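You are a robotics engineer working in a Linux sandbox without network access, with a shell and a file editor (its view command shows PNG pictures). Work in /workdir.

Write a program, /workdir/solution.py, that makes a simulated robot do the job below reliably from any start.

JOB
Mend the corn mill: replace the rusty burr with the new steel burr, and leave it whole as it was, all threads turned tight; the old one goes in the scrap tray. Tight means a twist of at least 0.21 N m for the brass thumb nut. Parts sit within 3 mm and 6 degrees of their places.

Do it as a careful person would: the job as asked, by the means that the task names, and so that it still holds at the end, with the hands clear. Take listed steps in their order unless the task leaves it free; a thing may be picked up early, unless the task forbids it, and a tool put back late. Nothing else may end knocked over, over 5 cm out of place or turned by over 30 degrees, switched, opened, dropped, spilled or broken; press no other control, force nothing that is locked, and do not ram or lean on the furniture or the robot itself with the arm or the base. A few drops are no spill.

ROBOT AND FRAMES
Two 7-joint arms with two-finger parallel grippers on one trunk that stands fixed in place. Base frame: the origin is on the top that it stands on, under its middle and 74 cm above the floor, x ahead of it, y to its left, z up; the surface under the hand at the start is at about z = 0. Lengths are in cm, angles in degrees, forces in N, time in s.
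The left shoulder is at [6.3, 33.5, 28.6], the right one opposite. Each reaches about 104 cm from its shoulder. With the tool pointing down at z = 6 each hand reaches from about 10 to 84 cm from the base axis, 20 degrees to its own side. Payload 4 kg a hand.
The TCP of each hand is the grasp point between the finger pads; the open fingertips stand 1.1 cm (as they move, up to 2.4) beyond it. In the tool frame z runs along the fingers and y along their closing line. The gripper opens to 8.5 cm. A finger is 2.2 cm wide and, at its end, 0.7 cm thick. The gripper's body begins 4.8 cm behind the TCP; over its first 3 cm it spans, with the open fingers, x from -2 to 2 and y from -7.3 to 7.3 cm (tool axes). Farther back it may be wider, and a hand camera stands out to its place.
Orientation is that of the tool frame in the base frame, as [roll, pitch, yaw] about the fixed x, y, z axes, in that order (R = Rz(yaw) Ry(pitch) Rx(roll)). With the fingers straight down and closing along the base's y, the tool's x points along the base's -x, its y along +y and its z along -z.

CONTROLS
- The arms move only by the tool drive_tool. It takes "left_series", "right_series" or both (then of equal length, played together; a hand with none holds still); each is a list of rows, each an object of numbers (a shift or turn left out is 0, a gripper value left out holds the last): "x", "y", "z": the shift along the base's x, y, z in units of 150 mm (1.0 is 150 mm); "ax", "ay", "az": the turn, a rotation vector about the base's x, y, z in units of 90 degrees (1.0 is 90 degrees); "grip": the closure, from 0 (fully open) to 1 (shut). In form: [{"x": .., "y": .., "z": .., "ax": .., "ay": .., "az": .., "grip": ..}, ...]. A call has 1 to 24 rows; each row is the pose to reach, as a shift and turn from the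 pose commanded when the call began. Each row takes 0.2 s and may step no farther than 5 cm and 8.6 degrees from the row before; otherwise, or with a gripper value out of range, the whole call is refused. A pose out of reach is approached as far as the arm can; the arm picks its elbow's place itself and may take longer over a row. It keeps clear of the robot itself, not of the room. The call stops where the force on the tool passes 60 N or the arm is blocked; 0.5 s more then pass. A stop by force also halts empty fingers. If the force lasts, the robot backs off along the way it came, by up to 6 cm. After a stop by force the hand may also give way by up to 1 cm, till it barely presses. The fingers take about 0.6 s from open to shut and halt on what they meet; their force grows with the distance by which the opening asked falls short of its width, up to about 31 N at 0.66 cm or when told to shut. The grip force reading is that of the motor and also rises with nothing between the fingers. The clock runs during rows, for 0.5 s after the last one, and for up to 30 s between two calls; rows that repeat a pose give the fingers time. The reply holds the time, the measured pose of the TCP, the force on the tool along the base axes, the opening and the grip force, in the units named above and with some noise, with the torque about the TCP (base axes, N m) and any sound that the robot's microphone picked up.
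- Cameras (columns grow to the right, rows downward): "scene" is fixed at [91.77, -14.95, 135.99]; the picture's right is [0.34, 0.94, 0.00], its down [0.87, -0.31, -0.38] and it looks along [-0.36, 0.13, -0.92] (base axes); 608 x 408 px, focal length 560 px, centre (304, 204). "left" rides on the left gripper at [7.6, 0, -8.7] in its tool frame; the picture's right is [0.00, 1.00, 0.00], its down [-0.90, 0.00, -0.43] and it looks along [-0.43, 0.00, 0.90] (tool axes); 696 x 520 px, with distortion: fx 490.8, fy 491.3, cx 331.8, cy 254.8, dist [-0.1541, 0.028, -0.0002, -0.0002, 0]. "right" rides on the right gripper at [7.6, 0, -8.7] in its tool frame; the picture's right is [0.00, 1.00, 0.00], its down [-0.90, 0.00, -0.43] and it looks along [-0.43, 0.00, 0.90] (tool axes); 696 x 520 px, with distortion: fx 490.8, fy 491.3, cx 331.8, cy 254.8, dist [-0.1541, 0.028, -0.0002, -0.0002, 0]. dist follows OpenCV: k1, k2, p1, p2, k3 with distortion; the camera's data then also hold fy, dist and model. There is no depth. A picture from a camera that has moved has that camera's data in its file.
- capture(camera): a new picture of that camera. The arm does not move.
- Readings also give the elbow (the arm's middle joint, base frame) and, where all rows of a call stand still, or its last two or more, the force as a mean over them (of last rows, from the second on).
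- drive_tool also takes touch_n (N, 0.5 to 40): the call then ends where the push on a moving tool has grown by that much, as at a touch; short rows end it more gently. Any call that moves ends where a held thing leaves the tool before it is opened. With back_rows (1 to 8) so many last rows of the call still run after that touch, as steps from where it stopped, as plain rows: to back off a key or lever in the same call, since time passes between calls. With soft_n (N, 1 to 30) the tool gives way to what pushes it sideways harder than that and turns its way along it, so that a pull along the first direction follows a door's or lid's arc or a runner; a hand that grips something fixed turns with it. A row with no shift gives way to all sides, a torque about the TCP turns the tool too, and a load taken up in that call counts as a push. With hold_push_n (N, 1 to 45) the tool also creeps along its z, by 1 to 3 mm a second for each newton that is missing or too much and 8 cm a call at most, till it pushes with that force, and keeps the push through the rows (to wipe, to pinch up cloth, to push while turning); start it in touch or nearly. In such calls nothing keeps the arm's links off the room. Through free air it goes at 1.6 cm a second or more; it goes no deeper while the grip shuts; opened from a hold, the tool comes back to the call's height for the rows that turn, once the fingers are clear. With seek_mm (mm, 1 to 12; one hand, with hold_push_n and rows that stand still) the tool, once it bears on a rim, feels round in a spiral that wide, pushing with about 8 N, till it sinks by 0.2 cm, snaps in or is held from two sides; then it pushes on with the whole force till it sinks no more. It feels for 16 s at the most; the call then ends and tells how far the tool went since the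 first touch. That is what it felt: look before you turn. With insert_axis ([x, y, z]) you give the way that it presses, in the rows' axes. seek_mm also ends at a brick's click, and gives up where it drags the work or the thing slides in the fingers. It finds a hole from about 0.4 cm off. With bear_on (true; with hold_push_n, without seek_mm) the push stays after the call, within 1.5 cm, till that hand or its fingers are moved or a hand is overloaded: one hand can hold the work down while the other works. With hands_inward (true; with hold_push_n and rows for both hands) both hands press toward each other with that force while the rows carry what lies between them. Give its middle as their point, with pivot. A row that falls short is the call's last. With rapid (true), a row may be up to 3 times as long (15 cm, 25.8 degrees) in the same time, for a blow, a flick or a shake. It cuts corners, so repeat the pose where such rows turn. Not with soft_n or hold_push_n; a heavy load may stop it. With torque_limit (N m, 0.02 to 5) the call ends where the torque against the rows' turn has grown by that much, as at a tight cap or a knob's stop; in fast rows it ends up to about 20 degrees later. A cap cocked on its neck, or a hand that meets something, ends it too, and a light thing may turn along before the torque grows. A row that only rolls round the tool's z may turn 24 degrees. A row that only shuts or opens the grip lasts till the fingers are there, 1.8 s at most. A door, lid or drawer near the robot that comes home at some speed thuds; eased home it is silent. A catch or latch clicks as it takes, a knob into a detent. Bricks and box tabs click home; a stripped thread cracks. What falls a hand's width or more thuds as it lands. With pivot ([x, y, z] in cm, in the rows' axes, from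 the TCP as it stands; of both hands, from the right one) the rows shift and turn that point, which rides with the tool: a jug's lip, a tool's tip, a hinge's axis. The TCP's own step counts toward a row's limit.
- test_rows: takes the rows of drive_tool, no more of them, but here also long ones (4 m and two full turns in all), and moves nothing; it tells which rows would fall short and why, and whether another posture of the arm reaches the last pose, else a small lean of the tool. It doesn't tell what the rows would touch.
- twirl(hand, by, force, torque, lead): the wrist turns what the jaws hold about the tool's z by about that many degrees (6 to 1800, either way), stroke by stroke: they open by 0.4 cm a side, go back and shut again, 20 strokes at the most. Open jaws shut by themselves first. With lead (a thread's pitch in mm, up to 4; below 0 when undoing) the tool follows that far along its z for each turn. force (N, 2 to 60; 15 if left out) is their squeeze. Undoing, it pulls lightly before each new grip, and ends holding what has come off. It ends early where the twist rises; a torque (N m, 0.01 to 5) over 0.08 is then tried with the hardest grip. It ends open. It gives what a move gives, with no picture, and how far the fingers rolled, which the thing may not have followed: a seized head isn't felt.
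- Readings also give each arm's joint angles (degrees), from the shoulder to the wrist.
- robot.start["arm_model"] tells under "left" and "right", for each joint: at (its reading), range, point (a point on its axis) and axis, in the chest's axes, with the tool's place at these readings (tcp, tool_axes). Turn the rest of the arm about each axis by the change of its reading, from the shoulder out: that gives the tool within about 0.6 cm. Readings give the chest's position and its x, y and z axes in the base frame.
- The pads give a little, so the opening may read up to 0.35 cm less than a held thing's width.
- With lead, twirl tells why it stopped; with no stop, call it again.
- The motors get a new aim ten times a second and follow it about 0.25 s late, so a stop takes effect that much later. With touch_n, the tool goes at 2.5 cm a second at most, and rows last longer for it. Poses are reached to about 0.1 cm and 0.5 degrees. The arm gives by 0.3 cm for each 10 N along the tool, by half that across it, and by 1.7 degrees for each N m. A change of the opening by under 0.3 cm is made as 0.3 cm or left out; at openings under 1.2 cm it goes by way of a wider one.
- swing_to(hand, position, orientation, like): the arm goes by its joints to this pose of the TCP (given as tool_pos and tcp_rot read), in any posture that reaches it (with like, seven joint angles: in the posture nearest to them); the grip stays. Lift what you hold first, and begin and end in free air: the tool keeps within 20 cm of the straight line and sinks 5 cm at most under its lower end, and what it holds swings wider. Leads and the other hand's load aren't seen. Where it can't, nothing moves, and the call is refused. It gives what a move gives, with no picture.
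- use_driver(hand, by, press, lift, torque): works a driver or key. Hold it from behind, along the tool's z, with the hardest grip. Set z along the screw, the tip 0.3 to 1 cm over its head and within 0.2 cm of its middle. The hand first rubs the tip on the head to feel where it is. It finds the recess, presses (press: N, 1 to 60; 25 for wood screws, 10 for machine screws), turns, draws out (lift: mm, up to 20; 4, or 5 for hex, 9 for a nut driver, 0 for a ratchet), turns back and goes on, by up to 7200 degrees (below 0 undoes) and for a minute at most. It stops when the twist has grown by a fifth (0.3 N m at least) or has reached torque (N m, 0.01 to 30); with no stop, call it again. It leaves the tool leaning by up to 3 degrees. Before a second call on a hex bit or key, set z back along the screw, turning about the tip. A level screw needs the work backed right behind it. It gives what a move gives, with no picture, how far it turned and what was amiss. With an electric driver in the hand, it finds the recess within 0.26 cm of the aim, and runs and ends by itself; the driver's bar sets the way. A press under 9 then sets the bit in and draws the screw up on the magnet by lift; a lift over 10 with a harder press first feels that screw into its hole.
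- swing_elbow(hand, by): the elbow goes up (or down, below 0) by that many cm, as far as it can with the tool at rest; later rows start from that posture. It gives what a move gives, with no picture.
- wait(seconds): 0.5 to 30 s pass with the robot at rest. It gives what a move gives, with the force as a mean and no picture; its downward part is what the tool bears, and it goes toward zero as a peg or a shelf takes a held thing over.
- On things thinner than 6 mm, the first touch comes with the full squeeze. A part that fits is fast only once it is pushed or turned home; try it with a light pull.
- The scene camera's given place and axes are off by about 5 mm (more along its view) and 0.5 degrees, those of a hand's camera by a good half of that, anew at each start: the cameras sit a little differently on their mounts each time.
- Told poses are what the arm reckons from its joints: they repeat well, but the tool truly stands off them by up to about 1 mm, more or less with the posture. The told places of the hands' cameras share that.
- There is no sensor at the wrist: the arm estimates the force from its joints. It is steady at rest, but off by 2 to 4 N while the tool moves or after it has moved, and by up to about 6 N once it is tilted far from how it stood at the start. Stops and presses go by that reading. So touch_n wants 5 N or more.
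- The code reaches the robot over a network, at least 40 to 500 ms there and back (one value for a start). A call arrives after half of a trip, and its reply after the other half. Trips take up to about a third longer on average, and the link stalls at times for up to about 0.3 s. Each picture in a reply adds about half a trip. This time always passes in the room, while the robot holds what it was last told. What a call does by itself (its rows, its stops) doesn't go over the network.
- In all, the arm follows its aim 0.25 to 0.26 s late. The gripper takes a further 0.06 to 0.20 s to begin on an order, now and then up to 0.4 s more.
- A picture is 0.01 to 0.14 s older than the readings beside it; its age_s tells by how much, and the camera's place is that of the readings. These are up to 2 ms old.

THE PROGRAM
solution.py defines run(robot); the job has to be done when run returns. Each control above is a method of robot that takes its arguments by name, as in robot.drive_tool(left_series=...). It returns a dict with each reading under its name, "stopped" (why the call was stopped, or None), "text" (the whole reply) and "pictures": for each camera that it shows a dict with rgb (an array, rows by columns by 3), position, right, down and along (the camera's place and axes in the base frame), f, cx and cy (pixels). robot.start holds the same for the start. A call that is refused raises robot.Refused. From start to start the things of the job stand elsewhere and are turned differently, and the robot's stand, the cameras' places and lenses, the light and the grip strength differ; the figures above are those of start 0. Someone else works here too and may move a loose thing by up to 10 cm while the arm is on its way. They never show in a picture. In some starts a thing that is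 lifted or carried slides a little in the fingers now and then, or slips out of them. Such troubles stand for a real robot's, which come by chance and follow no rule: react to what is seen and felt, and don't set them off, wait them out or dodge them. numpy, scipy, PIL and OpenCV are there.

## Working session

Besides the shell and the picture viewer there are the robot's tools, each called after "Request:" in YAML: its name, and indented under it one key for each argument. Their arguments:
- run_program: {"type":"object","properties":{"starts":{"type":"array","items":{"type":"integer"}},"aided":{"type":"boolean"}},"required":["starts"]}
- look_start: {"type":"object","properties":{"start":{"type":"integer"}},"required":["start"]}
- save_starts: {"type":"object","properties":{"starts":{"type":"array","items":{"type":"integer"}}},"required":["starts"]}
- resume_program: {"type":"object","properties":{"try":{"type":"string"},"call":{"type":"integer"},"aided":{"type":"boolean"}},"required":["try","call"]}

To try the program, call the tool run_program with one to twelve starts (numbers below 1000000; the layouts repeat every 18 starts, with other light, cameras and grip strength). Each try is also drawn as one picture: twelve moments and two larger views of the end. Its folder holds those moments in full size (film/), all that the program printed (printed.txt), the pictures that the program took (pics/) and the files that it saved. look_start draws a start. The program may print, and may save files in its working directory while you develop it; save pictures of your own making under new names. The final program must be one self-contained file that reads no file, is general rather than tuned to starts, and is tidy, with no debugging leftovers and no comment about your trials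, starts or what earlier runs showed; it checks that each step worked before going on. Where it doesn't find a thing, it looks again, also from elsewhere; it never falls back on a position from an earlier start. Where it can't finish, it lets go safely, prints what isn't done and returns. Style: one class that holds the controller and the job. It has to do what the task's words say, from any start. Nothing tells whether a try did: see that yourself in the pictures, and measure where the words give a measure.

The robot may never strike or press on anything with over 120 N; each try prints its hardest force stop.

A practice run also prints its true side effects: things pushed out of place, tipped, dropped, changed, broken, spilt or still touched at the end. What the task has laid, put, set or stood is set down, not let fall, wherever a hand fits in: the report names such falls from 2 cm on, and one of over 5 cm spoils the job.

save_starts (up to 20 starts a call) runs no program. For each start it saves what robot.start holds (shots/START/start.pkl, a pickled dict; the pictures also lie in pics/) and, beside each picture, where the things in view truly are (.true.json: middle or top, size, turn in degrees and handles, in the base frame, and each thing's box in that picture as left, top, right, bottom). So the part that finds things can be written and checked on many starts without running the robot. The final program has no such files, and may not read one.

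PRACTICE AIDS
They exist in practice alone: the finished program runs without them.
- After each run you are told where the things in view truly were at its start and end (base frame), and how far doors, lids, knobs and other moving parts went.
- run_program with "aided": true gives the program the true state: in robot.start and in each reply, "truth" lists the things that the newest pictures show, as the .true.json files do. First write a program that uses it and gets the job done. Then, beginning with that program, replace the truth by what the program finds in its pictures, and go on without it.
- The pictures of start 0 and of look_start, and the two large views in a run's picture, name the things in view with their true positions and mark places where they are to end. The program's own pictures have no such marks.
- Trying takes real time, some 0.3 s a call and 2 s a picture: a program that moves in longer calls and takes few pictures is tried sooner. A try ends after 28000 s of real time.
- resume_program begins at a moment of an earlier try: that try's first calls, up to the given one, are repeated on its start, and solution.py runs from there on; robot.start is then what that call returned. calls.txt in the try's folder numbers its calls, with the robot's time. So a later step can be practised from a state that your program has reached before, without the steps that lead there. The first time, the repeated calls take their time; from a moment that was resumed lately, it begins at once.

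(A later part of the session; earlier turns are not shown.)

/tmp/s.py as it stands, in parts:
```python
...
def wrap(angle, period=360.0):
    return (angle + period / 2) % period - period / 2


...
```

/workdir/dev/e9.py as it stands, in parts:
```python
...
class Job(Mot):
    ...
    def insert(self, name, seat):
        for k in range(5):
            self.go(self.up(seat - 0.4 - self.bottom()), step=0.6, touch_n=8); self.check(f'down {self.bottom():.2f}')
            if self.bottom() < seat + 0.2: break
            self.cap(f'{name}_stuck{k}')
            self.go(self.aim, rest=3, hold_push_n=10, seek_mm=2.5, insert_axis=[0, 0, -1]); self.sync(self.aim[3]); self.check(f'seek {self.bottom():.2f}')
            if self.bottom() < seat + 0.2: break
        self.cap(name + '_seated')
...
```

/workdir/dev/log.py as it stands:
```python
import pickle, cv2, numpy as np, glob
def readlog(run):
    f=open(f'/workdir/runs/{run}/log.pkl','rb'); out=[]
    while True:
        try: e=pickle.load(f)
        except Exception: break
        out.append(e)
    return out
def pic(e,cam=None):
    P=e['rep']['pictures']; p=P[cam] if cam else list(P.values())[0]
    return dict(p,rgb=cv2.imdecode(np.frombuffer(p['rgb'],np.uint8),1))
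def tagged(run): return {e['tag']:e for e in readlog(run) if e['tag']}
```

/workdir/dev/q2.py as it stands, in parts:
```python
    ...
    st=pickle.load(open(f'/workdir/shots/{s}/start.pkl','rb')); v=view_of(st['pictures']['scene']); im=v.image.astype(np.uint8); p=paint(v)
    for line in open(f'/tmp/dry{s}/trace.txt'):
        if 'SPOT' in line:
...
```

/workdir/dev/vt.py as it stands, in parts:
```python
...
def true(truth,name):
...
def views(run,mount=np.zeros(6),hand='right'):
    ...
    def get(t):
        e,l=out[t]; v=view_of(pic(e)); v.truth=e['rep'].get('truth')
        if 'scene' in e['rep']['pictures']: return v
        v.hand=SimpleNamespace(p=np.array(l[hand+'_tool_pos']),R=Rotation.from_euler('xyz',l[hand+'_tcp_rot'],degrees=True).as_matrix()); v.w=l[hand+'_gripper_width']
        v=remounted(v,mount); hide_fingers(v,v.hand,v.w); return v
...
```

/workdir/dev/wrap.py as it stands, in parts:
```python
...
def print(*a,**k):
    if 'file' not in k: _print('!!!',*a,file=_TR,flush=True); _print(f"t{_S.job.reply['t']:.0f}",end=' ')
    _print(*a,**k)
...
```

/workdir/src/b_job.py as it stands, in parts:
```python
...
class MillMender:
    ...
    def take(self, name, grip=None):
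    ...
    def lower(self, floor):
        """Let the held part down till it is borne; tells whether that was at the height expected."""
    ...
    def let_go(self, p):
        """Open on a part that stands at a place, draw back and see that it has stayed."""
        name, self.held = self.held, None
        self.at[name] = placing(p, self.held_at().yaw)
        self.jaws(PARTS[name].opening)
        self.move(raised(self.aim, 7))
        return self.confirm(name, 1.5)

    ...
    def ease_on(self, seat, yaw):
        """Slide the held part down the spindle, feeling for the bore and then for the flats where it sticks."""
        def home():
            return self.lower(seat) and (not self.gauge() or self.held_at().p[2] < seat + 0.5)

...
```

```bash
cd /workdir && grep -B2 -A6 'slipped' runs/010_*/trace.txt | cut -c1-200 | sed 's/runs.010_//; s/trace.txt//' ; echo; grep -h 'twirl' runs/010_*/trace.txt | grep tighten | cut -c1-250
```

```text
start1/-      fit rusty burr [42.89 -27.07 6.21] yaw -0.3 tilt 0.0 e0.69 c0.45 ERR -0.01 -0.07 0.01 yaw -0.3 true tilt 0
start1/-102 t183 scrap.take.lift.move:rusty_burr  [42.81 -26.65 16.36 | -70 32.7 0.6] F1 3 1 Mz-0.32 w1.32 J27 26 -11 115 43 59 -137 e67 stopped in row 6 (right hand): the held thing
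start1/:!!! Trouble: the rusty burr has slipped out of the fingers
start1/-103 t184 recover.jaws  [42.80 -26.66 16.36 | -70 32.7 0.5] F0 1 -0 Mz-0.31 w2.27 J27 26 -11 115 43 59 -137 e67  
start1/-104 t185 recover.move  [42.74 -26.67 23.41 | -70 32.6 0.6] F0 -0 -0 Mz-0.2 w2.27 J26 18 -12 109 38 68 -127 e68  
start1/-105 t187 scrap.where.look_down_on.travel.move:rusty_burr  [33.56 -23.60 33.87 | -20 20.2 0.2] F3 0 -2 Mz-0.02 w2.27 J26 -12 -8 114 16 66 -58 e70  
start1/-106 PIC scrap.where.look_down_on:rusty_burr
start1/-      fit rusty burr [42.93 -27.05 6.29] yaw -0.5 tilt 0.3 e0.79 c0.85 ERR -0.07 -0.05 0.09 yaw -0.5 true tilt 0
start1/-107 t189 scrap.take.reach_for.travel.move:rusty_burr  [42.63 -26.78 16.18 | -50 32.8 0.0] F-1 2 -0 Mz-0.2 w7.6 J42 20 8 126 48 43 -124 e68  
--
start10/-      fit crank [17.10 -16.93 14.05] yaw 90.1 tilt 0.0 e0.55 c1.00 ERR 0.10 0.12 0.06 yaw 0.1 true tilt 1
start10/-67 t160 lay_aside.take.lift.move:crank  [17.08 -14.19 21.32 | -90 -0.0 0.0] F-1 -1 -1 Mz-0.13 w0.0 J93 29 25 87 -13 66 24 e65 stopped in row 4 (left hand): the held thing le
start10/:!!! Trouble: the crank has slipped out of the fingers
start10/-68 t162 recover.jaws  [17.07 -14.20 21.31 | -90 -0.1 0.0] F-1 -0 -1 Mz-0.04 w0.99 J93 30 25 87 -13 66 24 e65  
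start10/-69 t163 recover.move  [17.06 -14.20 28.36 | -90 -0.0 0.0] F-0 -0 1 Mz-0.12 w0.99 J92 26 25 79 -11 77 22 e66  
start10/-70 t164 lay_aside.where.look_down_on.travel.move:crank  [15.00 -7.30 36.76 | -78 20.2 -0.2] F0 -1 1 Mz0.01 w0.99 J101 -1 24 100 0 61 1 e71  
start10/-71 PIC lay_aside.where.look_down_on:crank
start10/-      fit crank [17.18 -16.92 14.93] yaw 86.6 tilt 1.0 e0.59 c0.75 ERR 0.06 0.23 -0.45 yaw -0.4 true tilt 12
start10/-72 t167 lay_aside.take.reach_for.travel.move:crank  [17.30 -14.14 24.40 | -93 -0.1 0.1] F-0 -0 -0 Mz-0.24 w4.21 J93 28 26 84 -12 71 28 e66  
--
start16/-      fit crank [17.20 -6.98 13.99] yaw 89.7 tilt 0.0 e0.49 c1.00 ERR 0.20 0.01 0.01 yaw -0.3 true tilt 2
start16/-67 t163 lay_aside.take.lift.move:crank  [17.05 -4.25 21.36 | -89 -0.3 -0.1] F-1 0 -0 Mz-0.13 w0.0 J101 19 37 106 -13 60 30 e68 stopped in row 4 (left hand): the held thing l
start16/:!!! Trouble: the crank has slipped out of the fingers
start16/-68 t164 recover.jaws  [17.05 -4.25 21.38 | -89 -0.3 -0.1] F-1 0 -1 Mz-0.16 w0.99 J101 19 37 106 -13 60 30 e68  
start16/-69 t165 recover.move  [17.09 -4.31 28.36 | -89 -0.2 -0.1] F0 -1 -2 Mz-0.13 w0.99 J102 14 36 97 -9 72 26 e69  
start16/-70 t167 lay_aside.where.look_down_on.travel.move:crank  [14.65 2.58 36.69 | -75 20.5 -0.1] F-1 -0 -2 Mz-0.03 w0.99 J107 -17 23 112 10 64 -11 e69  
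start16/-71 PIC lay_aside.where.look_down_on:crank
start16/-      fit crank [17.17 -7.01 15.24] yaw 90.7 tilt 2.4 e0.57 c0.75 ERR 0.08 0.11 -0.04 yaw -0.3 true tilt 11
start16/-72 t170 lay_aside.take.reach_for.travel.move:crank  [17.18 -4.30 24.69 | -89 0.1 0.0] F-0 -1 -2 Mz0.01 w4.19 J103 16 38 102 -11 65 28 e69  
--
start9/-      fit crank [51.95 -15.90 -0.04] yaw -30.1 tilt 0.0 e0.77 c1.00 ERR -0.01 0.05 -0.04 yaw -0.1 true tilt 0
start9/-156 t305 install.take.lift.move:crank  [54.39 -17.31 5.53 | 150 -0.1 -0.2] F0 1 2 Mz0.05 w0.0 J-7 52 -43 92 42 53 99 e55 stopped in row 2 (right hand): the held thing left th
start9/:!!! Trouble: the crank has slipped out of the fingers
start9/-157 t306 recover.jaws  [54.39 -17.32 5.53 | 150 -0.1 -0.1] F0 1 2 Mz0.05 w1.0 J-7 52 -43 92 42 53 99 e55  
start9/-158 t307 recover.move  [54.36 -17.31 12.52 | 150 -0.2 -0.2] F-0 1 -2 Mz0.11 w1.0 J-9 46 -47 88 37 62 103 e58  
start9/-159 t311 install.seated.where.look_down_on.travel.move:crank  [45.73 -23.63 28.75 | 51 20.2 0.0] F0 1 -1 Mz0.04 w1.0 J-35 9 -42 107 -10 52 50 e70  
start9/-160 PIC install.seated.where.look_down_on:crank
start9/-      fit crank [51.78 -15.86 0.00] yaw -30.3 tilt 0.0 e0.73 c1.00 ERR -0.08 -0.01 0.00 yaw -0.3 true tilt 0
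start9/-161 t316 install.take.reach_for.travel.move:crank  [54.15 -17.25 9.49 | 150 -0.0 0.1] F1 2 2 Mz0.11 w4.2 J-8 49 -45 90 39 58 101 e57  

234 t491 tighten_nut twirl [42.36 -2.73 18.43 | -55 0.2 -0.2] F1 -2 1 Mz0.09 w4.64 J74 37 56 93 -33 68 -66 e62 the twist at the wrist rose to the torque asked for ['fingers rolled: 386.0', 'strokes: 4']
235 t503 tighten_nut twirl [42.37 -2.72 18.41 | -57 0.2 -0.1] F0 -1 2 Mz0.17 w4.52 J74 37 56 93 -33 68 -68 e62 the twist at the wrist rose to the torque asked for ['fingers rolled: 1.0', 'strokes: 2']
251 t425 tighten_nut twirl [42.96 -27.11 18.24 | -55 -0.3 0.7] F1 0 -1 Mz0.02 w4.67 J55 27 64 113 -29 58 -32 e66 the twist at the wrist rose to the torque asked for ['fingers rolled: 354.0', 'strokes: 4']
252 t438 tighten_nut twirl [42.99 -27.18 18.14 | -73 -0.5 0.1] F2 2 -1 Mz0.0 w4.6 J56 29 68 112 -32 60 -47 e65 the twist at the wrist rose to the torque asked for ['fingers rolled: 17.0', 'strokes: 2']
276 t493 tighten_nut twirl [43.03 -27.01 18.35 | -69 -0.0 -0.1] F1 1 -0 Mz0.13 w4.52 J57 29 68 112 -31 60 -44 e65 the twist at the wrist rose to the torque asked for ['fingers rolled: 354.0', 'strokes: 4']
277 t505 tighten_nut twirl [43.02 -26.99 18.33 | -71 -0.0 0.0] F1 2 2 Mz0.06 w4.52 J57 29 68 112 -31 60 -46 e65 the twist at the wrist rose to the torque asked for ['fingers rolled: 1.0', 'strokes: 2']
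226 t491 tighten_nut twirl [17.04 -16.93 18.46 | -178 -0.2 0.1] F-1 -1 2 Mz0.03 w4.51 J49 44 -53 82 36 71 72 e59 the twist at the wrist rose to the torque asked for ['fingers rolled: 443.0', 'strokes: 6']
227 t503 tighten_nut twirl [17.13 -16.99 18.44 | -178 -0.2 0.0] F-0 -1 1 Mz0.08 w4.51 J49 44 -53 82 36 71 73 e59 the twist at the wrist rose to the torque asked for ['fingers rolled: 0.0', 'strokes: 2']
247 t473 tighten_nut twirl [17.05 -7.06 18.67 | -149 -0.2 -0.1] F-1 -0 -2 Mz0.04 w4.53 J35 36 -62 101 35 65 40 e63 the twist at the wrist rose to the torque asked for ['fingers rolled: 370.0', 'strokes: 4']
248 t485 tighten_nut twirl [17.09 -7.02 18.63 | -150 -0.2 0.0] F0 -1 -2 Mz0.1 w4.53 J35 36 -62 102 35 64 42 e63 the twist at the wrist rose to the torque asked for ['fingers rolled: 1.0', 'strokes: 2']
245 t446 tighten_nut twirl [49.49 4.23 18.45 | -30 0.1 0.1] F3 0 2 Mz-0.06 w4.51 J60 45 39 70 -27 74 -52 e58 the twist at the wrist rose to the torque asked for ['fingers rolled: 365.0', 'strokes: 4']
246 t458 tighten_nut twirl [49.49 4.24 18.42 | -33 0.1 0.0] F3 1 1 Mz0.12 w4.56 J60 45 39 70 -27 74 -55 e58 the twist at the wrist rose to the torque asked for ['fingers rolled: 1.0', 'strokes: 2']
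226 t467 tighten_nut twirl [42.40 -2.80 18.51 | -50 -0.1 0.2] F-1 -2 -1 Mz0.16 w4.64 J73 36 54 93 -32 66 -61 e62 the twist at the wrist rose to the torque asked for ['fingers rolled: 386.0', 'strokes: 4']
227 t479 tighten_nut twirl [42.39 -2.78 18.49 | -51 -0.1 0.1] F0 -1 -2 Mz0.03 w4.52 J72 36 54 93 -31 66 -62 e62 the twist at the wrist rose to the torque asked for ['fingers rolled: 1.0', 'strokes: 2']
226 t408 tighten_nut twirl [53.04 -27.08 18.35 | -83 -0.0 -0.1] F-1 -0 -0 Mz0.0 w4.64 J42 38 57 93 -34 68 -60 e61 the twist at the wrist rose to the torque asked for ['fingers rolled: 386.0', 'strokes: 4']
227 t420 tighten_nut twirl [53.03 -27.06 18.33 | -85 -0.0 -0.1] F-0 -0 0 Mz-0.1 w4.52 J42 38 57 93 -34 68 -62 e61 the twist at the wrist rose to the torque asked for ['fingers rolled: 1.0', 'strokes: 2']
224 t462 tighten_nut twirl [53.00 -27.00 18.48 | -86 -0.2 -0.2] F-2 0 -0 Mz-0.14 w4.63 J40 37 54 93 -32 67 -64 e62 the twist at the wrist rose to the torque asked for ['fingers rolled: 386.0', 'strokes: 4']
225 t474 tighten_nut twirl [53.01 -26.97 18.46 | -87 -0.2 0.0] F-2 1 0 Mz-0.1 w4.51 J40 36 54 93 -32 67 -65 e62 the twist at the wrist rose to the torque asked for ['fingers rolled: 1.0', 'strokes: 2']
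245 t481 tighten_nut twirl [43.00 -27.08 18.47 | -58 -0.2 0.1] F-0 1 -1 Mz-0.11 w4.52 J53 26 61 112 -27 58 -38 e66 the twist at the wrist rose to the torque asked for ['fingers rolled: 355.0', 'strokes: 4']
246 t492 tighten_nut twirl [42.98 -27.04 18.46 | -61 -0.3 0.0] F-0 2 -1 Mz-0.16 w4.52 J53 26 61 112 -27 58 -41 e66 the twist at the wrist rose to the torque asked for ['fingers rolled: 1.0', 'strokes: 2']
236 t490 tighten_nut twirl [42.98 -26.94 18.39 | -58 -0.3 0.1] F2 2 -0 Mz0.15 w4.52 J57 29 68 112 -31 61 -32 e65 the twist at the wrist rose to the torque asked for ['fingers rolled: 354.0', 'strokes: 4']
237 t503 tighten_nut twirl [42.96 -26.89 18.38 | -61 -0.3 0.0] F1 1 1 Mz0.06 w4.52 J57 29 68 112 -31 61 -35 e65 the twist at the wrist rose to the torque asked for ['fingers rolled: 1.0', 'strokes: 2']
```

```bash
cd /workdir && grep -n -B30 -A25 -m1 '!!! Trouble: the arm\|fell short' runs/010_start10/trace.txt | cut -c1-260; ls runs/010_start10; tail -30 runs/010_start10/printed.txt
```

```text
153-      fit tray [14.92 10.01 0.00] yaw 101.5 tilt 0.0 e0.95 c0.85 ERR 0.32 0.21 0.00 yaw 0.5 true tilt 0.0
154-117 PIC scrap.set_down.gauge:rusty_burr
155-      fit rusty burr [14.79 9.93 3.87] yaw 40.4 tilt 0.1 e0.85 c0.70 ERR 0.19 0.03 -0.03 yaw 0.4 true tilt 0
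156-118 t226 scrap.set_down.move:rusty_burr  [15.22 10.12 6.41 | -169 32.8 0.0] F-0 -2 -4 Mz-0.1 w5.51 J34 36 -5 130 -32 42 160 e63  
157-119 t228 scrap.set_down.lower.move:rusty_burr  [15.20 10.11 3.44 | -169 32.8 0.0] F-1 -2 -4 Mz-0.15 w5.51 J26 42 -15 130 -27 34 156 e60 stopped in row 6 (left hand): the force on the tool changed by as much as was asked; the commanded pose now li 
158-120 t229 scrap.set_down.let_go.jaws:rusty_burr  [15.20 10.11 3.45 | -169 32.8 0.0] F-1 -2 -1 Mz-0.16 w6.55 J26 42 -15 130 -27 34 156 e60  
159-121 t230 scrap.set_down.let_go.move:rusty_burr  [15.14 10.16 10.48 | -170 32.6 0.1] F-2 -2 -2 Mz-0.13 w6.55 J27 30 -14 128 -25 47 150 e65  
160-122 PIC scrap.set_down.let_go.confirm:rusty_burr
161-      fit rusty burr [14.89 10.09 0.40] yaw 40.4 tilt 0.0 e0.94 c1.00 ERR 0.19 0.09 0.00 yaw 0.4 true tilt 0
162-   SPOT steel burr 20 -32 0 90
163-123 t235 install.lay_aside.take.reach_for.travel.move:steel_burr  [17.13 -16.98 30.00 | -65 -0.1 0.0] F-1 0 -1 Mz-0.03 w7.57 J95 30 31 70 -15 83 0 e65  
164-124 t239 install.lay_aside.take.reach_for.travel.move:steel_burr  [26.30 -12.36 9.37 | 39 -0.1 0.0] F-0 -1 -0 Mz-0.17 w7.57 J96 47 52 95 -42 59 -70 e57  
165-125 PIC install.lay_aside.take.reach_for.confirm:steel_burr
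166-      fit steel burr [26.26 -12.50 0.00] yaw 88.2 tilt 0.0 e0.90 c0.94 ERR 0.06 -0.00 0.00 yaw 0.2 true tilt 0
167-126 t240 install.lay_aside.take.reach_for.move:steel_burr  [26.29 -12.49 4.93 | 38 -0.0 0.1] F-0 -0 1 Mz-0.08 w6.55 J94 51 48 96 -45 54 -67 e55  
168-127 PIC install.lay_aside.take.reach_for.confirm:steel_burr
169-      fit steel burr [26.25 -12.50 0.00] yaw 88.2 tilt 0.0 e0.92 c0.77 ERR 0.05 0.00 0.00 yaw 0.2 true tilt 0
170-128 t242 install.lay_aside.take.reach_for.move:steel_burr  [26.28 -12.41 4.36 | 38 -0.1 0.1] F0 -1 1 Mz-0.13 w6.55 J94 52 47 96 -46 54 -66 e54  
171-129 t244 install.lay_aside.take.reach_for.move:steel_burr  [26.32 -12.47 2.49 | 38 -0.1 0.1] F0 -0 2 Mz-0.04 w6.55 J93 53 46 97 -47 52 -65 e53  
172-130 t245 install.lay_aside.take.pinch.jaws:steel_burr  [26.28 -12.44 2.64 | 38 -0.1 0.1] F1 -0 5 Mz-0.06 w5.51 J93 53 46 97 -47 52 -65 e54  
173-131 PIC install.lay_aside.take.gauge:steel_burr
174-      fit steel burr [26.32 -12.56 0.07] yaw 88.1 tilt 0.0 e0.94 c0.69 ERR 0.12 -0.06 0.07 yaw 0.1 true tilt 0
175-132 t247 install.lay_aside.take.lift.move:steel_burr  [26.26 -12.38 5.47 | 38 -0.1 0.1] F1 2 -2 Mz-0.13 w5.51 J94 51 49 96 -45 55 -67 e55  
176-133 t251 install.lay_aside.carry.travel.move:steel_burr  [20.27 -31.92 6.01 | -50 -0.0 -0.2] F0 -1 -3 Mz-0.27 w5.51 J88 63 28 50 -27 72 -14 e47  
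177-134 PIC install.lay_aside.set_down.gauge:steel_burr
178-      fit steel burr [20.27 -31.83 3.48] yaw -0.1 tilt 0.3 e0.95 c0.69 ERR 0.07 0.07 0.08 yaw -0.1 true tilt 0
179-135 t252 install.lay_aside.set_down.move:steel_burr  [20.05 -32.07 5.49 | -50 -0.0 -0.2] F0 0 -4 Mz-0.14 w5.51 J88 64 30 50 -29 72 -14 e47  
180-136 t255 install.lay_aside.set_down.lower.move:steel_burr  [20.13 -32.06 2.64 | -50 -0.0 -0.2] F-1 -1 -2 Mz-0.12 w5.51 J88 66 29 51 -29 68 -14 e45 stopped in row 6 (left hand): the force on the tool changed by as much as was asked; the commanded pose now l
181-137 t256 install.lay_aside.set_down.let_go.jaws:steel_burr  [20.14 -32.08 2.67 | -50 0.1 -0.2] F-1 -1 0 Mz-0.08 w6.55 J88 66 29 51 -29 68 -14 e45  
182-138 t257 install.lay_aside.set_down.let_go.move:steel_burr  [20.12 -32.06 6.89 | -50 -0.2 -0.1] F-1 -1 1 Mz-0.26 w6.55 J88 63 29 49 -27 73 -15 e47  
183:!!! Trouble: the arm fell short
184-139 t258 recover.jaws  [20.11 -32.06 6.86 | -50 -0.2 0.0] F-1 -1 1 Mz-0.25 w7.57 J88 63 29 49 -27 73 -15 e47  
185-140 t259 recover.move  [20.11 -32.06 6.86 | -50 -0.2 0.0] F-1 -1 1 Mz-0.25 w7.57 J88 63 29 49 -27 73 -15 e47  
186-!!! Trouble: the arm fell short
187-141 t260 recover.jaws  [20.11 -32.06 6.85 | -50 -0.2 0.0] F-1 -1 1 Mz-0.26 w8.53 J88 63 29 49 -27 73 -15 e47  
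188-142 t261 recover.move  [20.11 -32.06 6.85 | -50 -0.2 0.0] F-1 -1 1 Mz-0.25 w8.53 J88 63 29 49 -27 73 -15 e47  
189-!!! Trouble: the arm fell short
190-143 t262 recover.jaws  [20.11 -32.06 6.85 | -50 -0.2 0.0] F-1 -1 1 Mz-0.26 w8.53 J88 63 29 49 -27 73 -15 e47  
191-144 t263 recover.move  [20.11 -32.06 6.86 | -50 -0.2 0.0] F-1 -1 1 Mz-0.26 w8.53 J88 63 29 49 -27 73 -15 e47  
192-!!! Trouble: the arm fell short
193-145 t264 recover.jaws  [20.11 -32.06 6.85 | -50 -0.2 0.0] F-1 -1 1 Mz-0.26 w8.53 J88 63 29 49 -27 73 -15 e47  
194-146 t265 recover.move  [20.11 -32.06 6.86 | -50 -0.2 0.0] F-1 -1 1 Mz-0.25 w8.53 J88 63 29 49 -27 73 -15 e47  
195-!!! Trouble: the arm fell short
196-147 t266 recover.jaws  [20.11 -32.06 6.86 | -50 -0.2 0.0] F-1 -1 1 Mz-0.26 w8.53 J88 63 29 49 -27 73 -15 e47  
197-148 t267 recover.move  [20.11 -32.06 6.85 | -50 -0.2 0.0] F-1 -1 1 Mz-0.26 w8.53 J88 63 29 49 -27 73 -15 e47  
198-!!! Trouble: the arm fell short
199-149 t268 recover.jaws  [20.11 -32.06 6.86 | -50 -0.2 0.0] F-1 -1 1 Mz-0.26 w8.53 J88 63 29 49 -27 73 -15 e47  
200-150 t268 recover.move  [20.11 -32.06 6.85 | -50 -0.2 0.0] F-1 -1 1 Mz-0.26 w8.53 J88 63 29 49 -27 73 -15 e47  
201-!!! Trouble: the arm fell short
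202-151 t269 recover.jaws  [20.11 -32.06 6.86 | -50 -0.2 0.0] F-1 -1 1 Mz-0.26 w8.53 J88 63 29 49 -27 73 -15 e47  
203-152 t270 recover.move  [20.11 -32.06 6.85 | -50 -0.2 0.0] F-1 -1 1 Mz-0.25 w8.53 J88 63 29 49 -27 73 -15 e47  
204-!!! Trouble: the arm fell short
205-153 t271 give_up.recover.jaws  [20.11 -32.06 6.85 | -50 -0.2 0.0] F-1 -1 1 Mz-0.26 w8.53 J88 63 29 49 -27 73 -15 e47  
206-154 t272 give_up.recover.move  [20.11 -32.06 6.86 | -50 -0.2 0.0] F-1 -1 1 Mz-0.27 w8.53 J88 63 29 49 -27 73 -15 e47  
207-!!! Trouble: the arm fell short
208-155 t273 give_up.recover.jaws  [20.11 -32.06 6.86 | -50 -0.2 0.0] F-1 -1 1 Mz-0.26 w8.53 J88 63 29 49 -27 73 -15 e47  
calls.txt
film
film.png
log.pkl
pics
printed.txt
solution.py
trace.txt
t160 Trouble: the crank has slipped out of the fingers
t257 Trouble: the arm fell short
t259 Trouble: the arm fell short
t261 Trouble: the arm fell short
t263 Trouble: the arm fell short
t265 Trouble: the arm fell short
t267 Trouble: the arm fell short
t268 Trouble: the arm fell short
t270 Trouble: the arm fell short
t272 Trouble: the arm fell short
t274 Trouble: the arm fell short
t276 Trouble: the arm fell short
t278 Trouble: the arm fell short
t279 Trouble: the arm fell short
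t281 Trouble: the arm fell short
t283 Trouble: the arm fell short
t285 Trouble: the arm fell short
t285 Not done: fit the steel burr, fit the hopper, fit the crank, screw the nut on, tighten the nut, check the work.
t292 before -62.0 0.9 90.0  []
t302 0.45 117.0 0.9 90.0  ['fingers rolled: 180.0', 'strokes: 2']
t321 0.6 -63.0 0.9 90.0  ['fingers rolled: 180.0', 'strokes: 2']
t340 0.8 117.0 0.9 90.0  ['fingers rolled: 180.0', 'strokes: 2']
t359 1.1 -63.0 0.9 90.0  ['fingers rolled: 180.0', 'strokes: 2']
t360 cpu 15
```

```bash
cd /workdir/dev && cat > q5.py <<'E'
from vt import *
import glob,os
for run in sorted(glob.glob('/workdir/runs/'+sys.argv[1]+'_*')):
    run=os.path.basename(run); L=readlog(run); o=[]; y0=None; prev=None
    for e in L:
        r=e['rep']
        if r.get('pictures') and r.get('truth'):
            T={t['name']:t for t in r['truth']}
            if 'mill crank' in T:
                t=T['mill crank']
                if y0 is None: y0=t['yaw']; c0=np.array(t['centre'])
                tag=e['tag'] or 'after'
                if any(k in tag for k in('install.gauge:crank','ease_on.home.gauge:crank','install.let_go.confirm:crank','install.ease_on.lower.gauge:crank','run_nut_down.reach','tighten','after','inspect.look')) or (tag.startswith('lay_aside.take.reach') and 'crank' in tag):
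                    o.append(f"{tag.split('.')[0][:4]}.{tag.split('.')[-1][:4]} {wrap(t['yaw']-y0):.0f}")
                last=np.array(t['centre'])-c0
    print(run,' | '.join(o),last.round(2))
E
python q5.py 010; python - <<'E'
import sys; sys.path.insert(0,'/workdir/dev')
from log import *
L=readlog('010_start12')
print(L[0]['rep']['truth'])
print([ (e['rep']['right_gripper_width'],e['rep']['right_grasp_force']) for e in L if 't' in e['rep']][::4])
E
grep -l "left the tool" /workdir/runs/00*/*.txt; cat /workdir/runs/009_start*/printed.txt | grep -i "slip\|left the\|lost" | head
```

```text
010_start0 lay_.conf 1 | lay_.conf 1 | inst.gaug 0 | inst.gaug 0 | inst.gaug 0 | inst.conf 0 | run_.conf 0 | run_.conf 0 | tigh.conf -1 | tigh.conf -1 | tigh.conf -2 | insp.look -2 | afte.afte -2 | afte.afte -2 | afte.afte -2 | afte.afte -2 | afte.afte -2 [ 0.1 -0.1  0. ]
010_start1 lay_.conf 1 | lay_.conf 1 | inst.gaug 0 | inst.gaug 0 | inst.gaug 0 | inst.conf 0 | run_.conf 0 | run_.conf 0 | tigh.conf -1 | tigh.conf -1 | tigh.conf -3 | insp.look -3 | afte.afte -3 | afte.afte -3 | afte.afte -3 | afte.afte -3 | afte.afte -4 [ 0.  -0.3  0. ]
010_start10 lay_.conf 0 | lay_.conf 0 | lay_.conf -3 | lay_.conf -3 | afte.afte 0 | afte.afte 0 | afte.afte 0 | afte.afte 0 | afte.afte 0 [ 11.  13. -14.]
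010_start12 lay_.conf 1 | lay_.conf 1 | inst.gaug 0 | inst.gaug 0 | inst.gaug 0 | inst.conf 0 | run_.conf 0 | run_.conf 0 | tigh.conf 0 | tigh.conf 0 | tigh.conf -3 | insp.look -3 | afte.afte -3 | afte.afte -3 | afte.afte -3 | afte.afte -3 | afte.afte -3 [ 0.  -0.2  0. ]
010_start13 lay_.conf 1 | lay_.conf 1 | inst.gaug 0 | inst.gaug 0 | inst.gaug 0 | inst.conf 0 | run_.conf 0 | run_.conf 0 | tigh.conf 0 | tigh.conf 0 | tigh.conf -3 | insp.look -3 | afte.afte -3 | afte.afte -3 | afte.afte -3 | afte.afte -3 | afte.afte -3 [0.2 0.  0. ]
010_start16 lay_.conf 1 | lay_.conf 1 | lay_.conf 1 | lay_.conf 1 | lay_.conf 1 | lay_.conf 1 | inst.gaug 0 | inst.gaug 0 | inst.gaug 0 | inst.conf 0 | run_.conf 0 | run_.conf 0 | tigh.conf 0 | tigh.conf 0 | tigh.conf -1 | insp.look -1 | afte.afte -1 | afte.afte -1 | afte.afte -1 | afte.afte -1 | afte.afte -1 [0.1 0.  0. ]
010_start2 lay_.conf 1 | lay_.conf 1 | inst.gaug 0 | inst.gaug 0 | inst.gaug 0 | inst.conf 0 | run_.conf 0 | run_.conf 0 | tigh.conf 0 | tigh.conf 0 | tigh.conf -2 | insp.look -2 | afte.afte -2 | afte.afte -2 | afte.afte -2 | afte.afte -2 | afte.afte -2 [ 0.  -0.1  0. ]
010_start3 lay_.conf 2 | lay_.conf 2 | inst.gaug 0 | inst.gaug 0 | inst.gaug 0 | inst.conf 0 | run_.conf 0 | run_.conf 0 | tigh.conf 0 | tigh.conf 0 | tigh.conf -2 | insp.look -2 | afte.afte -2 | afte.afte -2 | afte.afte -2 | afte.afte -2 | afte.afte -2 [ 0.1 -0.1  0. ]
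010_start4 lay_.conf 1 | lay_.conf 1 | inst.gaug 0 | inst.gaug 0 | inst.gaug 0 | inst.conf 0 | run_.conf 0 | run_.conf 0 | tigh.conf 0 | tigh.conf 0 | tigh.conf -2 | insp.look -2 | afte.afte -2 | afte.afte -2 | afte.afte -2 | afte.afte -2 | afte.afte -2 [ 0.  -0.1  0. ]
010_start6 lay_.conf 1 | lay_.conf 1 | inst.gaug 0 | inst.gaug 0 | inst.gaug 0 | inst.conf 0 | run_.conf 0 | run_.conf 0 | tigh.conf -1 | tigh.conf -1 | tigh.conf -2 | insp.look -2 | afte.afte -2 | afte.afte -2 | afte.afte -2 | afte.afte -2 | afte.afte -2 [ 0.  -0.1  0. ]
010_start7 lay_.conf 1 | lay_.conf 1 | inst.gaug 0 | inst.gaug 0 | inst.gaug 0 | inst.conf 0 | run_.conf 0 | run_.conf 0 | tigh.conf -1 | tigh.conf -1 | tigh.conf -3 | insp.look -3 | afte.afte -3 | afte.afte -3 | afte.afte -3 | afte.afte -3 | afte.afte -3 [ 0.  -0.3  0. ]
010_start9 lay_.conf 2 | lay_.conf 2 | inst.gaug 0 | inst.gaug 0 | inst.gaug 0 | inst.conf 0 | run_.conf 0 | run_.conf 0 | tigh.conf 0 | tigh.conf 0 | tigh.conf -2 | insp.look -2 | afte.afte -2 | afte.afte -2 | afte.afte -2 | afte.afte -2 | afte.afte -2 [ 0.  -0.2  0. ]
[{'name': 'steel burr', 'centre': [57.8, -24.2, 1.1], 'size': [5.5, 5.6, 2.2], 'yaw': 36.0, 'tilt': 0, 'foot_top_z': [0.0, 2.2]}, {'name': 'mill hopper', 'centre': [43.0, -27.0, 10.0], 'size': [12.4, 12.4, 7.6], 'yaw': 0.0, 'tilt': 0, 'foot_top_z': [6.2, 13.9]}, {'name': 'mill crank', 'centre': [47.9, -27.0, 16.7], 'size': [12.6, 2.8, 5.4], 'yaw': 0.0, 'tilt': 0, 'foot_top_z': [14.0, 19.4]}, {'name': 'brass thumb nut', 'centre': [43.0, -27.0, 16.5], 'size': [3.1, 3.1, 1.8], 'yaw': 0.0, 'tilt': 0, 'foot_top_z': [15.6, 17.4]}, {'name': 'rusty burr', 'centre': [43.0, -27.0, 7.3], 'size': [5.5, 5.6, 2.2], 'yaw': 0.0, 'tilt': 0, 'foot_top_z': [6.2, 8.4]}, {'name': 'scrap', 'top': [72.1, -31.9, 0.4], 'size': [12.4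, 10.4], 'yaw': -21.0}, {'name': 'leaflet', 'centre': [44.3, 8.6, 13.3], 'size': [42.0, 19.3, 26.5], 'yaw': -19.0, 'tilt': 0, 'foot_top_z': [0.0, 26.5]}]
[(8.51, 0.0), (8.51, 0.0), (5.31, 0.1), (3.04, 44.8), (3.0, 44.9), (3.0, 44.9), (3.0, 44.9), (3.0, 44.6), (3.0, 44.8), (3.0, 44.7), (3.0, 44.5), (3.0, 44.5), (4.32, 0.0), (3.2, 0.1), (1.58, 44.6), (3.2, 0.0), (4.03, 0.2), (2.57, 44.7), (7.59, 0.0), (5.51, 44.5), (6.57, 0.0), (6.44, 0.1), (6.57, 0.1), (6.47, 0.0), (6.57, 0.0), (7.56, 0.0), (5.51, 44.6), (6.57, 0.0), (5.51, 44.8), (5.51, 44.3), (7.56, 0.1), (5.51, 44.7), (5.51, 44.5), (4.95, 0.2), (2.41, 44.7), (2.41, 44.7), (4.22, 0.0), (1.58, 44.3), (1.58, 44.4), (5.31, 0.0), (4.32, 0.1), (3.0, 45.0), (4.32, 0.0), (4.32, 0.0), (3.89, 0.0), (3.89, 0.2), (3.89, 0.1), (3.93, 0.0), (3.93, 0.1), (4.32, 0.1), (4.32, 0.0), (4.52, 0.0), (5.31, 0.0), (4.69, 0.0), (4.52, 0.0)]
/workdir/runs/009_start3/printed.txt
LOST       t209.1 [43.97, 14.53, 4.69, 120.2, 42.3, -0.4] F[-1.4, 0.0, 10.5] Mz0.19 w0.0 g21.5 J[18, 61, -26, 80, 151, -45, -69]  
FAILED lost
travel failed t225.3 [33.17, -12.18, 14.83, 90.0, -0.0, 0.1] F[-0.9, -1.2, -1.6] Mz-0.03 w0.0 g30.0 J[-8, 32, -63, 118, 36, 52, 14] stopped in row 4 (right hand): the held thing left the tool; the comma 
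```

```bash
cd /workdir/dev && cat > q6.py <<'E'
from vt import *
import glob,os
for run in sorted(glob.glob('/workdir/runs/'+sys.argv[1]+'_*')):
    run=os.path.basename(run); L=readlog(run); last=None; prev=None; hand=None; o=[]
    for e in L:
        r=e['rep']
        if 't' in r: last=r
        if 'pinch' in (e['tag'] or '') or 'let_go' in (e['tag'] or ''): prev=None
        if r.get('pictures') and r.get('truth') and 'gauge' in (e['tag'] or ''):
            hand=list(r['pictures'])[0]; name=e['tag'].split(':')[-1].replace('_',' ')
            if name not in N: continue
            t=true(r['truth'],name)
            if t is None: continue
            R=Rotation.from_euler('xyz',last[hand+'_tcp_rot'],degrees=True).as_matrix(); p=(t.p-np.array(last[hand+'_tool_pos']))@R
            if prev is not None and prev[0]==name:
                d=p-prev[1]
                if abs(d[2])>0.17 or abs(d[0])>0.25 or abs(t.tilt-prev[3])>2: o.append(f"   {name} {prev[2]} -> {e['tag']} t{last['t']:.0f} d {d.round(2)} tilt {prev[3]}->{t.tilt}")
            prev=(name,p,e['tag'].split(':')[0],t.tilt)
    T={t['name']:t for e in L if e['rep'].get('truth') for t in e['rep']['truth']}; T0={t['name']:t for t in L[0]['rep']['truth']}
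    print(run,'hopper yaw',T0.get('mill hopper',{}).get('yaw'),T['mill hopper']['yaw'],'grip',max(max(e['rep'].get('left_grasp_force',0),e['rep'].get('right_grasp_force',0)) for e in L)); print('\n'.join(o))
E
python q6.py 010; grep -n "crank" e9.py | head -20
```

```text
010_start0 hopper yaw 45.0 45.0 grip 31.4
   hopper lay_aside.take.gauge -> lay_aside.set_down.gauge:hopper t197 d [ 0.02 -0.02  0.21] tilt 0->0
010_start1 hopper yaw 0.0 0.0 grip 33.6
   hopper lay_aside.take.gauge -> lay_aside.set_down.gauge:hopper t168 d [-0.05 -0.    0.64] tilt 0->1
010_start10 hopper yaw 90.0 60.0 grip 42.4
   crank lay_aside.take.gauge -> lay_aside.set_down.gauge:crank t177 d [-0.01 -0.02  0.  ] tilt 12->1
010_start12 hopper yaw 0.0 0.0 grip 45.4
   crank lay_aside.take.gauge -> lay_aside.set_down.gauge:crank t158 d [ 0.   -0.14 -0.1 ] tilt 4->1
010_start13 hopper yaw 90.0 90.0 grip 36.9
   crank lay_aside.take.gauge -> lay_aside.set_down.gauge:crank t168 d [ 0.08 -0.03 -0.14] tilt 4->1
010_start16 hopper yaw 90.0 90.0 grip 40.4
   crank lay_aside.take.gauge -> lay_aside.set_down.gauge:crank t191 d [-0.1   0.02 -0.11] tilt 11->1
   rusty burr scrap.take.gauge -> scrap.set_down.gauge:rusty_burr t238 d [-0.57  0.02  0.87] tilt 0->1
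010_start2 hopper yaw 45.0 45.0 grip 43.6
   crank lay_aside.take.gauge -> lay_aside.set_down.gauge:crank t154 d [-0.01 -0.03  0.1 ] tilt 3->0
010_start3 hopper yaw 45.0 45.0 grip 40.6
   crank lay_aside.take.gauge -> lay_aside.set_down.gauge:crank t175 d [-0.03  0.06  0.03] tilt 4->0
   hopper lay_aside.take.gauge -> lay_aside.set_down.gauge:hopper t198 d [-0.08  0.02  0.22] tilt 0->0
   rusty burr scrap.take.gauge -> scrap.set_down.gauge:rusty_burr t226 d [-0.49  0.04  0.6 ] tilt 0->1
010_start4 hopper yaw 0.0 0.0 grip 36.4
   crank lay_aside.take.gauge -> lay_aside.set_down.gauge:crank t148 d [ 0.08 -0.   -0.03] tilt 4->1
010_start6 hopper yaw 0.0 0.0 grip 38.5
   crank lay_aside.take.gauge -> lay_aside.set_down.gauge:crank t167 d [-0.07 -0.01 -0.13] tilt 4->1
   steel burr install.take.gauge -> install.gauge:steel_burr t243 d [-0.14 -0.07  0.3 ] tilt 0->1
010_start7 hopper yaw 0.0 1.0 grip 41.5
   hopper install.gauge -> install.gauge:hopper t304 d [0.02 0.08 0.43] tilt 0->1
010_start9 hopper yaw 0.0 0.0 grip 38.4
   crank lay_aside.take.gauge -> lay_aside.set_down.gauge:crank t166 d [-0.08 -0.04 -0.04] tilt 4->1
18:           'crank': [(0, 0, 1.4, 1.6)] + [(x, 0, 1.0, 1.0) for x in (2.5, 4.2, 6, 7.7)] + [(10, 0, 1.4, 5.4)],
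24:         'crank': [(x, 0, 0.9, 1.4) for x in (0, 2.5, 5, 7.5, 10)] + [(10, 0, 4, 1.5)]}
26:NAMES = {'nut': 'brass thumb nut', 'crank': 'mill crank', 'hopper': 'mill hopper', 'old': 'rusty burr', 'burr': 'steel burr'}
27:SEAT = {'nut': 15.6, 'crank': 14.0, 'hopper': 6.2, 'old': 6.2, 'burr': 6.2}
28:OPEN = {'nut': 4.3, 'crank': 3.2, 'hopper': 4.0, 'old': 6.7, 'burr': 6.7}
32:    if name == 'crank': return mk(p - 2.8 * f + [0, 0, 2.55], az)
39:        if name == 'crank':
102:        for name in ('hopper', 'crank', 'nut'):
105:                for az in ([yaw + 180 + k for k in range(-90, 91, 30)] if name == 'crank' else [self.out(p)]):
114:                    if name == 'crank': cost += abs(az - yaw - 180) / 150
143:        self.at[name] = (p2, yaw2); g = self.unwind(grasp_pose(name, p2, yaw2 + 180 if name == 'crank' else g[3]))
144:        if name == 'crank': g[2] = 2.6
153:        if name == 'crank': g[4] -= 0
174:        self.at = {n: (M + [0, 0, SEAT[n]], yaw) for n in ('nut', 'crank', 'hopper', 'old')}; self.at['burr'] = self.true('burr')
193:        # crank
194:        g = self.unwind(grasp_pose('crank', M + [0, 0, 13.85], yaw + 180)); print(self.passable(self.route(g + [0, 0, 7, 0, 0, 0]) + [g]))
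195:        self.travel(g + [0, 0, 7, 0, 0, 0], grip=4); self.cap('crank_pre'); self.pick('crank', g, 'crank_off'); self.lift_off('crank')
196:        self.set_down('crank', *self.spot['crank'], 'crank_park')
210:        self.fetch('crank', lambda y: [y + 180]); self.over_spindle('crank', 360, yaw + 180); self.insert('crank', 13.9); self.release('crank')
220:            r = self.call('twirl', hand=self.hand, by=720, force=20, torque=0.3, lead=1.25); self.sync(self.aim[3]); self.show('twirl', 'nut', 'crank'); print(r['stopped'])
```

```bash
cd /workdir && grep -n -i "crank" runs/00[2-8]*/printed.txt | cut -c1-330 | head -60
```

```text
runs/002_start1/printed.txt:2:[{'name': 'steel burr', 'centre': [50.7, -37.2, 1.1], 'size': [5.5, 5.6, 2.2], 'yaw': 46.0, 'tilt': 0, 'foot_top_z': [0.0, 2.2]}, {'name': 'mill hopper', 'centre': [43.0, -27.0, 10.0], 'size': [12.4, 12.4, 7.6], 'yaw': 0.0, 'tilt': 0, 'foot_top_z': [6.2, 13.9]}, {'name': 'mill crank', 'centre': [47.
runs/005_start1/printed.txt:6:    TRUE mill crank [48.0, -26.9, 16.5] yaw 2.0 tilt 3 [13.4, 19.5]
runs/005_start1/printed.txt:12:    TRUE mill crank [48.0, -26.9, 16.5] yaw 2.0 tilt 3 [13.4, 19.5]
runs/005_start1/printed.txt:15:    TRUE mill crank [48.0, -26.9, 16.5] yaw 2.0 tilt 3 [13.4, 19.5]
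runs/006_start1/printed.txt:8:    TRUE mill crank [48.0, -26.9, 16.4] yaw 1.0 tilt 4 [13.3, 19.5]
runs/006_start1/printed.txt:10:    TRUE mill crank [48.0, -26.8, 21.3] yaw 1.0 tilt 5 [18.0, 24.6]
runs/006_start1/printed.txt:12:    TRUE mill crank [47.4, -15.6, 21.1] yaw 1.0 tilt 9 [17.4, 24.8]
runs/006_start1/printed.txt:13:    TRUE mill crank [36.3, -15.1, 1.7] yaw -30.0 tilt 86 [0.0, 3.4]
runs/006_start1/printed.txt:14:    TRUE mill crank [36.2, -15.2, 1.7] yaw -29.0 tilt 78 [-0.6, 3.9]
runs/007_start1/printed.txt:19:{'stopped': None, 'text': 'right hand would fall short: row 3 (row 3: joint 4 at its end (1 is at the shoulder); short by 27.8 cm and 104.0 degrees; no clear posture reaches the last pose from here)', 'right hand would fall short': 'row 3 (row 3: joint 4 at its end (1 is at the shoulder); short by 
```

```bash
cd /workdir && cut -c1-260 runs/006_start1/printed.txt | head -30; cat dev/e6.py | head -60; ls runs/006_start1/pics | head -30
```

```text
 t 257.4 [30.03, -19.98, 28.04] [-179.8, -0.1, -99.7] F [2.2, 0.1, -1.4] M [-0.18, 0.17, 0.01] w 3.08 g 32.3 J [15.3, -2.3, -12.4, 114.0, -0.4, 68.2, -127.3] None
 t 260.8 [29.99, -20.03, 4.47] [179.9, 0.3, -0.5] F [1.1, 0.5, -0.3] M [-0.18, 0.04, -0.03] w 3.08 g 32.9 J [16.9, 28.8, -14.5, 137.3, 24.8, 16.4, -54.1] None
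touch t 262.2 [29.93, -20.05, 3.05] [179.5, 0.2, -0.1] F [1.0, 1.1, -0.7] M [-0.37, 0.14, -0.03] w 3.08 g 32.5 J [20.5, 31.2, -10.6, 138.1, 26.7, 12.9, -55.8] stopped in row 5 (right hand): the force on the tool changed by as much as was asked; the commanded p
    TRUE brass thumb nut [29.9, -20.0, 0.9] yaw -179.0 tilt 0 [0.0, 1.8]
    TRUE brass thumb nut [29.9, -20.0, 0.9] yaw -179.0 tilt 0 [0.0, 1.8]
 t 270.6 [43.09, -26.97, 23.94] [-179.9, -0.1, 150.0] F [0.1, 0.8, -0.5] M [-0.34, -0.05, -0.02] w 4.72 g 0.1 J [-20.3, 17.3, -37.7, 103.2, 11.8, 63.5, 128.5] None
gripped t 278.6 [42.99, -27.04, 16.52] [179.8, 0.1, 0.1] F [3.2, -1.7, -0.4] M [-0.27, 0.35, -0.07] w 2.8 g 32.4 J [2.3, 19.8, -8.7, 111.8, 4.1, 48.8, -13.2] None
    TRUE mill crank [48.0, -26.9, 16.4] yaw 1.0 tilt 4 [13.3, 19.5]
lift t 281.4 [42.95, -26.94, 21.55] [179.9, 0.3, 0.1] F [0.6, 0.2, -2.6] M [-0.05, 0.17, -0.09] w 2.8 g 32.9 J [1.9, 15.5, -9.1, 106.8, 2.9, 58.2, -12.1] None
    TRUE mill crank [48.0, -26.8, 21.3] yaw 1.0 tilt 5 [18.0, 24.6]
touch t 284.3 [42.24, -15.8, 21.65] [179.9, 0.3, 0.1] F [0.4, 0.9, -1.9] M [-0.26, 0.13, 0.13] w 2.8 g 32.5 J [15.9, 19.0, -12.3, 101.8, 4.6, 60.0, -29.7] None
    TRUE mill crank [47.4, -15.6, 21.1] yaw 1.0 tilt 9 [17.4, 24.8]
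    TRUE mill crank [36.3, -15.1, 1.7] yaw -30.0 tilt 86 [0.0, 3.4]
    TRUE mill crank [36.2, -15.2, 1.7] yaw -29.0 tilt 78 [-0.6, 3.9]
 t 290.3 [42.96, -26.94, 14.17] [179.9, 0.3, 0.1] F [1.5, 0.9, -0.8] M [-0.29, 0.1, -0.02] w 4.72 g 0.0 J [3.1, 22.3, -7.9, 113.6, 4.3, 44.8, -13.4] None
 t 297.1 [42.95, -10.31, 21.19] [-1.0, -85.5, 90.9] F [-2.7, -2.9, -1.8] M [0.03, -0.05, 0.16] w 8.53 g 0.0 J [24.1, 59.4, 7.8, 115.7, -111.2, 99.0, 172.9] None
gripped t 298.9 [42.95, -26.98, 14.19] [179.7, 0.3, 0.1] F [1.0, -0.4, -0.4] M [-0.37, 0.07, 0.05] w 2.6 g 32.9 J [3.2, 22.3, -7.9, 113.6, 4.5, 44.8, -13.6] None
    TRUE mill hopper [43.0, -26.9, 10.0] yaw 0.0 tilt 0 [6.2, 13.9]
lift t 304.7 [43.0, -26.93, 26.72] [179.9, 0.3, 0.1] F [0.6, 1.0, -3.0] M [-0.28, 0.01, -0.03] w 2.6 g 32.6 J [2.2, 12.2, -8.5, 100.6, 2.0, 67.7, -11.2] None
    TRUE mill hopper [43.0, -26.9, 22.6] yaw 0.0 tilt 0 [18.7, 26.4]
def run(robot):
    D=Dev(robot); h='right'
    M=np.array([43,-27,0.])
    D.move('left',[35,33,50]); D.show('left')
    q,e=canon(D,h,M+[0,0,30],tool_frame(0))
    D.swing(h,M+[0,0,36],tool_frame(0),like=[float(x) for x in q])
    D.move(h,M+[0,0,22],tool_frame(0),hold=1,grip=0.5); D.show(h)
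    for d in [(0.02,0,0)]*5+[(0,0.02,0)]*5+[(-0.05,0,0)]*2+[(0,-0.05,0)]*2+[(0,0,0)]*2:
        r=D.rel(h,d,hold=1); print(d,r['right_tool_pos'],r['right_tcp_rot'])
    print(D.call('test_rows',right_series=[dict(x=0.0,y=0.0,z=0.0,az=-1.2),dict(x=0.0,y=0.0,z=0.0,az=-2.5),dict(x=4.0,y=0.0,z=0.0,az=0.0)]))
    D.move(h,M+[0,0,18.5],tool_frame(-100),hold=1,step=1); D.show(h)
    for k in range(12):
        D.grip(h,1); D.show(h,'g')
        r=D.rel(h,[0,0,0.07],[0,0,200],n=10); D.show(h,'turned'); tr(D,'nut')
        if k>=9:
            r=D.rel(h,[0,0,0.6],n=3,touch_n=6); D.show(h,'pull'); tr(D,'nut')
            if not r['stopped']: break
            D.rel(h,[0,0,-0.15]); D.show(h,'back')
        D.grip(h,0.53); D.rel(h,[0,0,0],[0,0,-200],n=9)
036_right.json
036_right.png
043_right.json
043_right.png
045_right.json
045_right.png
048_right.json
048_right.png
051_right.json
051_right.png
053_right.json
053_right.png
055_right.json
055_right.png
057_right.json
057_right.png
062_right.json
062_right.png
064_right.json
064_right.png
067_right.json
067_right.png
070_right.json
070_right.png
072_left.json
072_left.png
074_right.json
074_right.png
076_right.json
076_right.png
```

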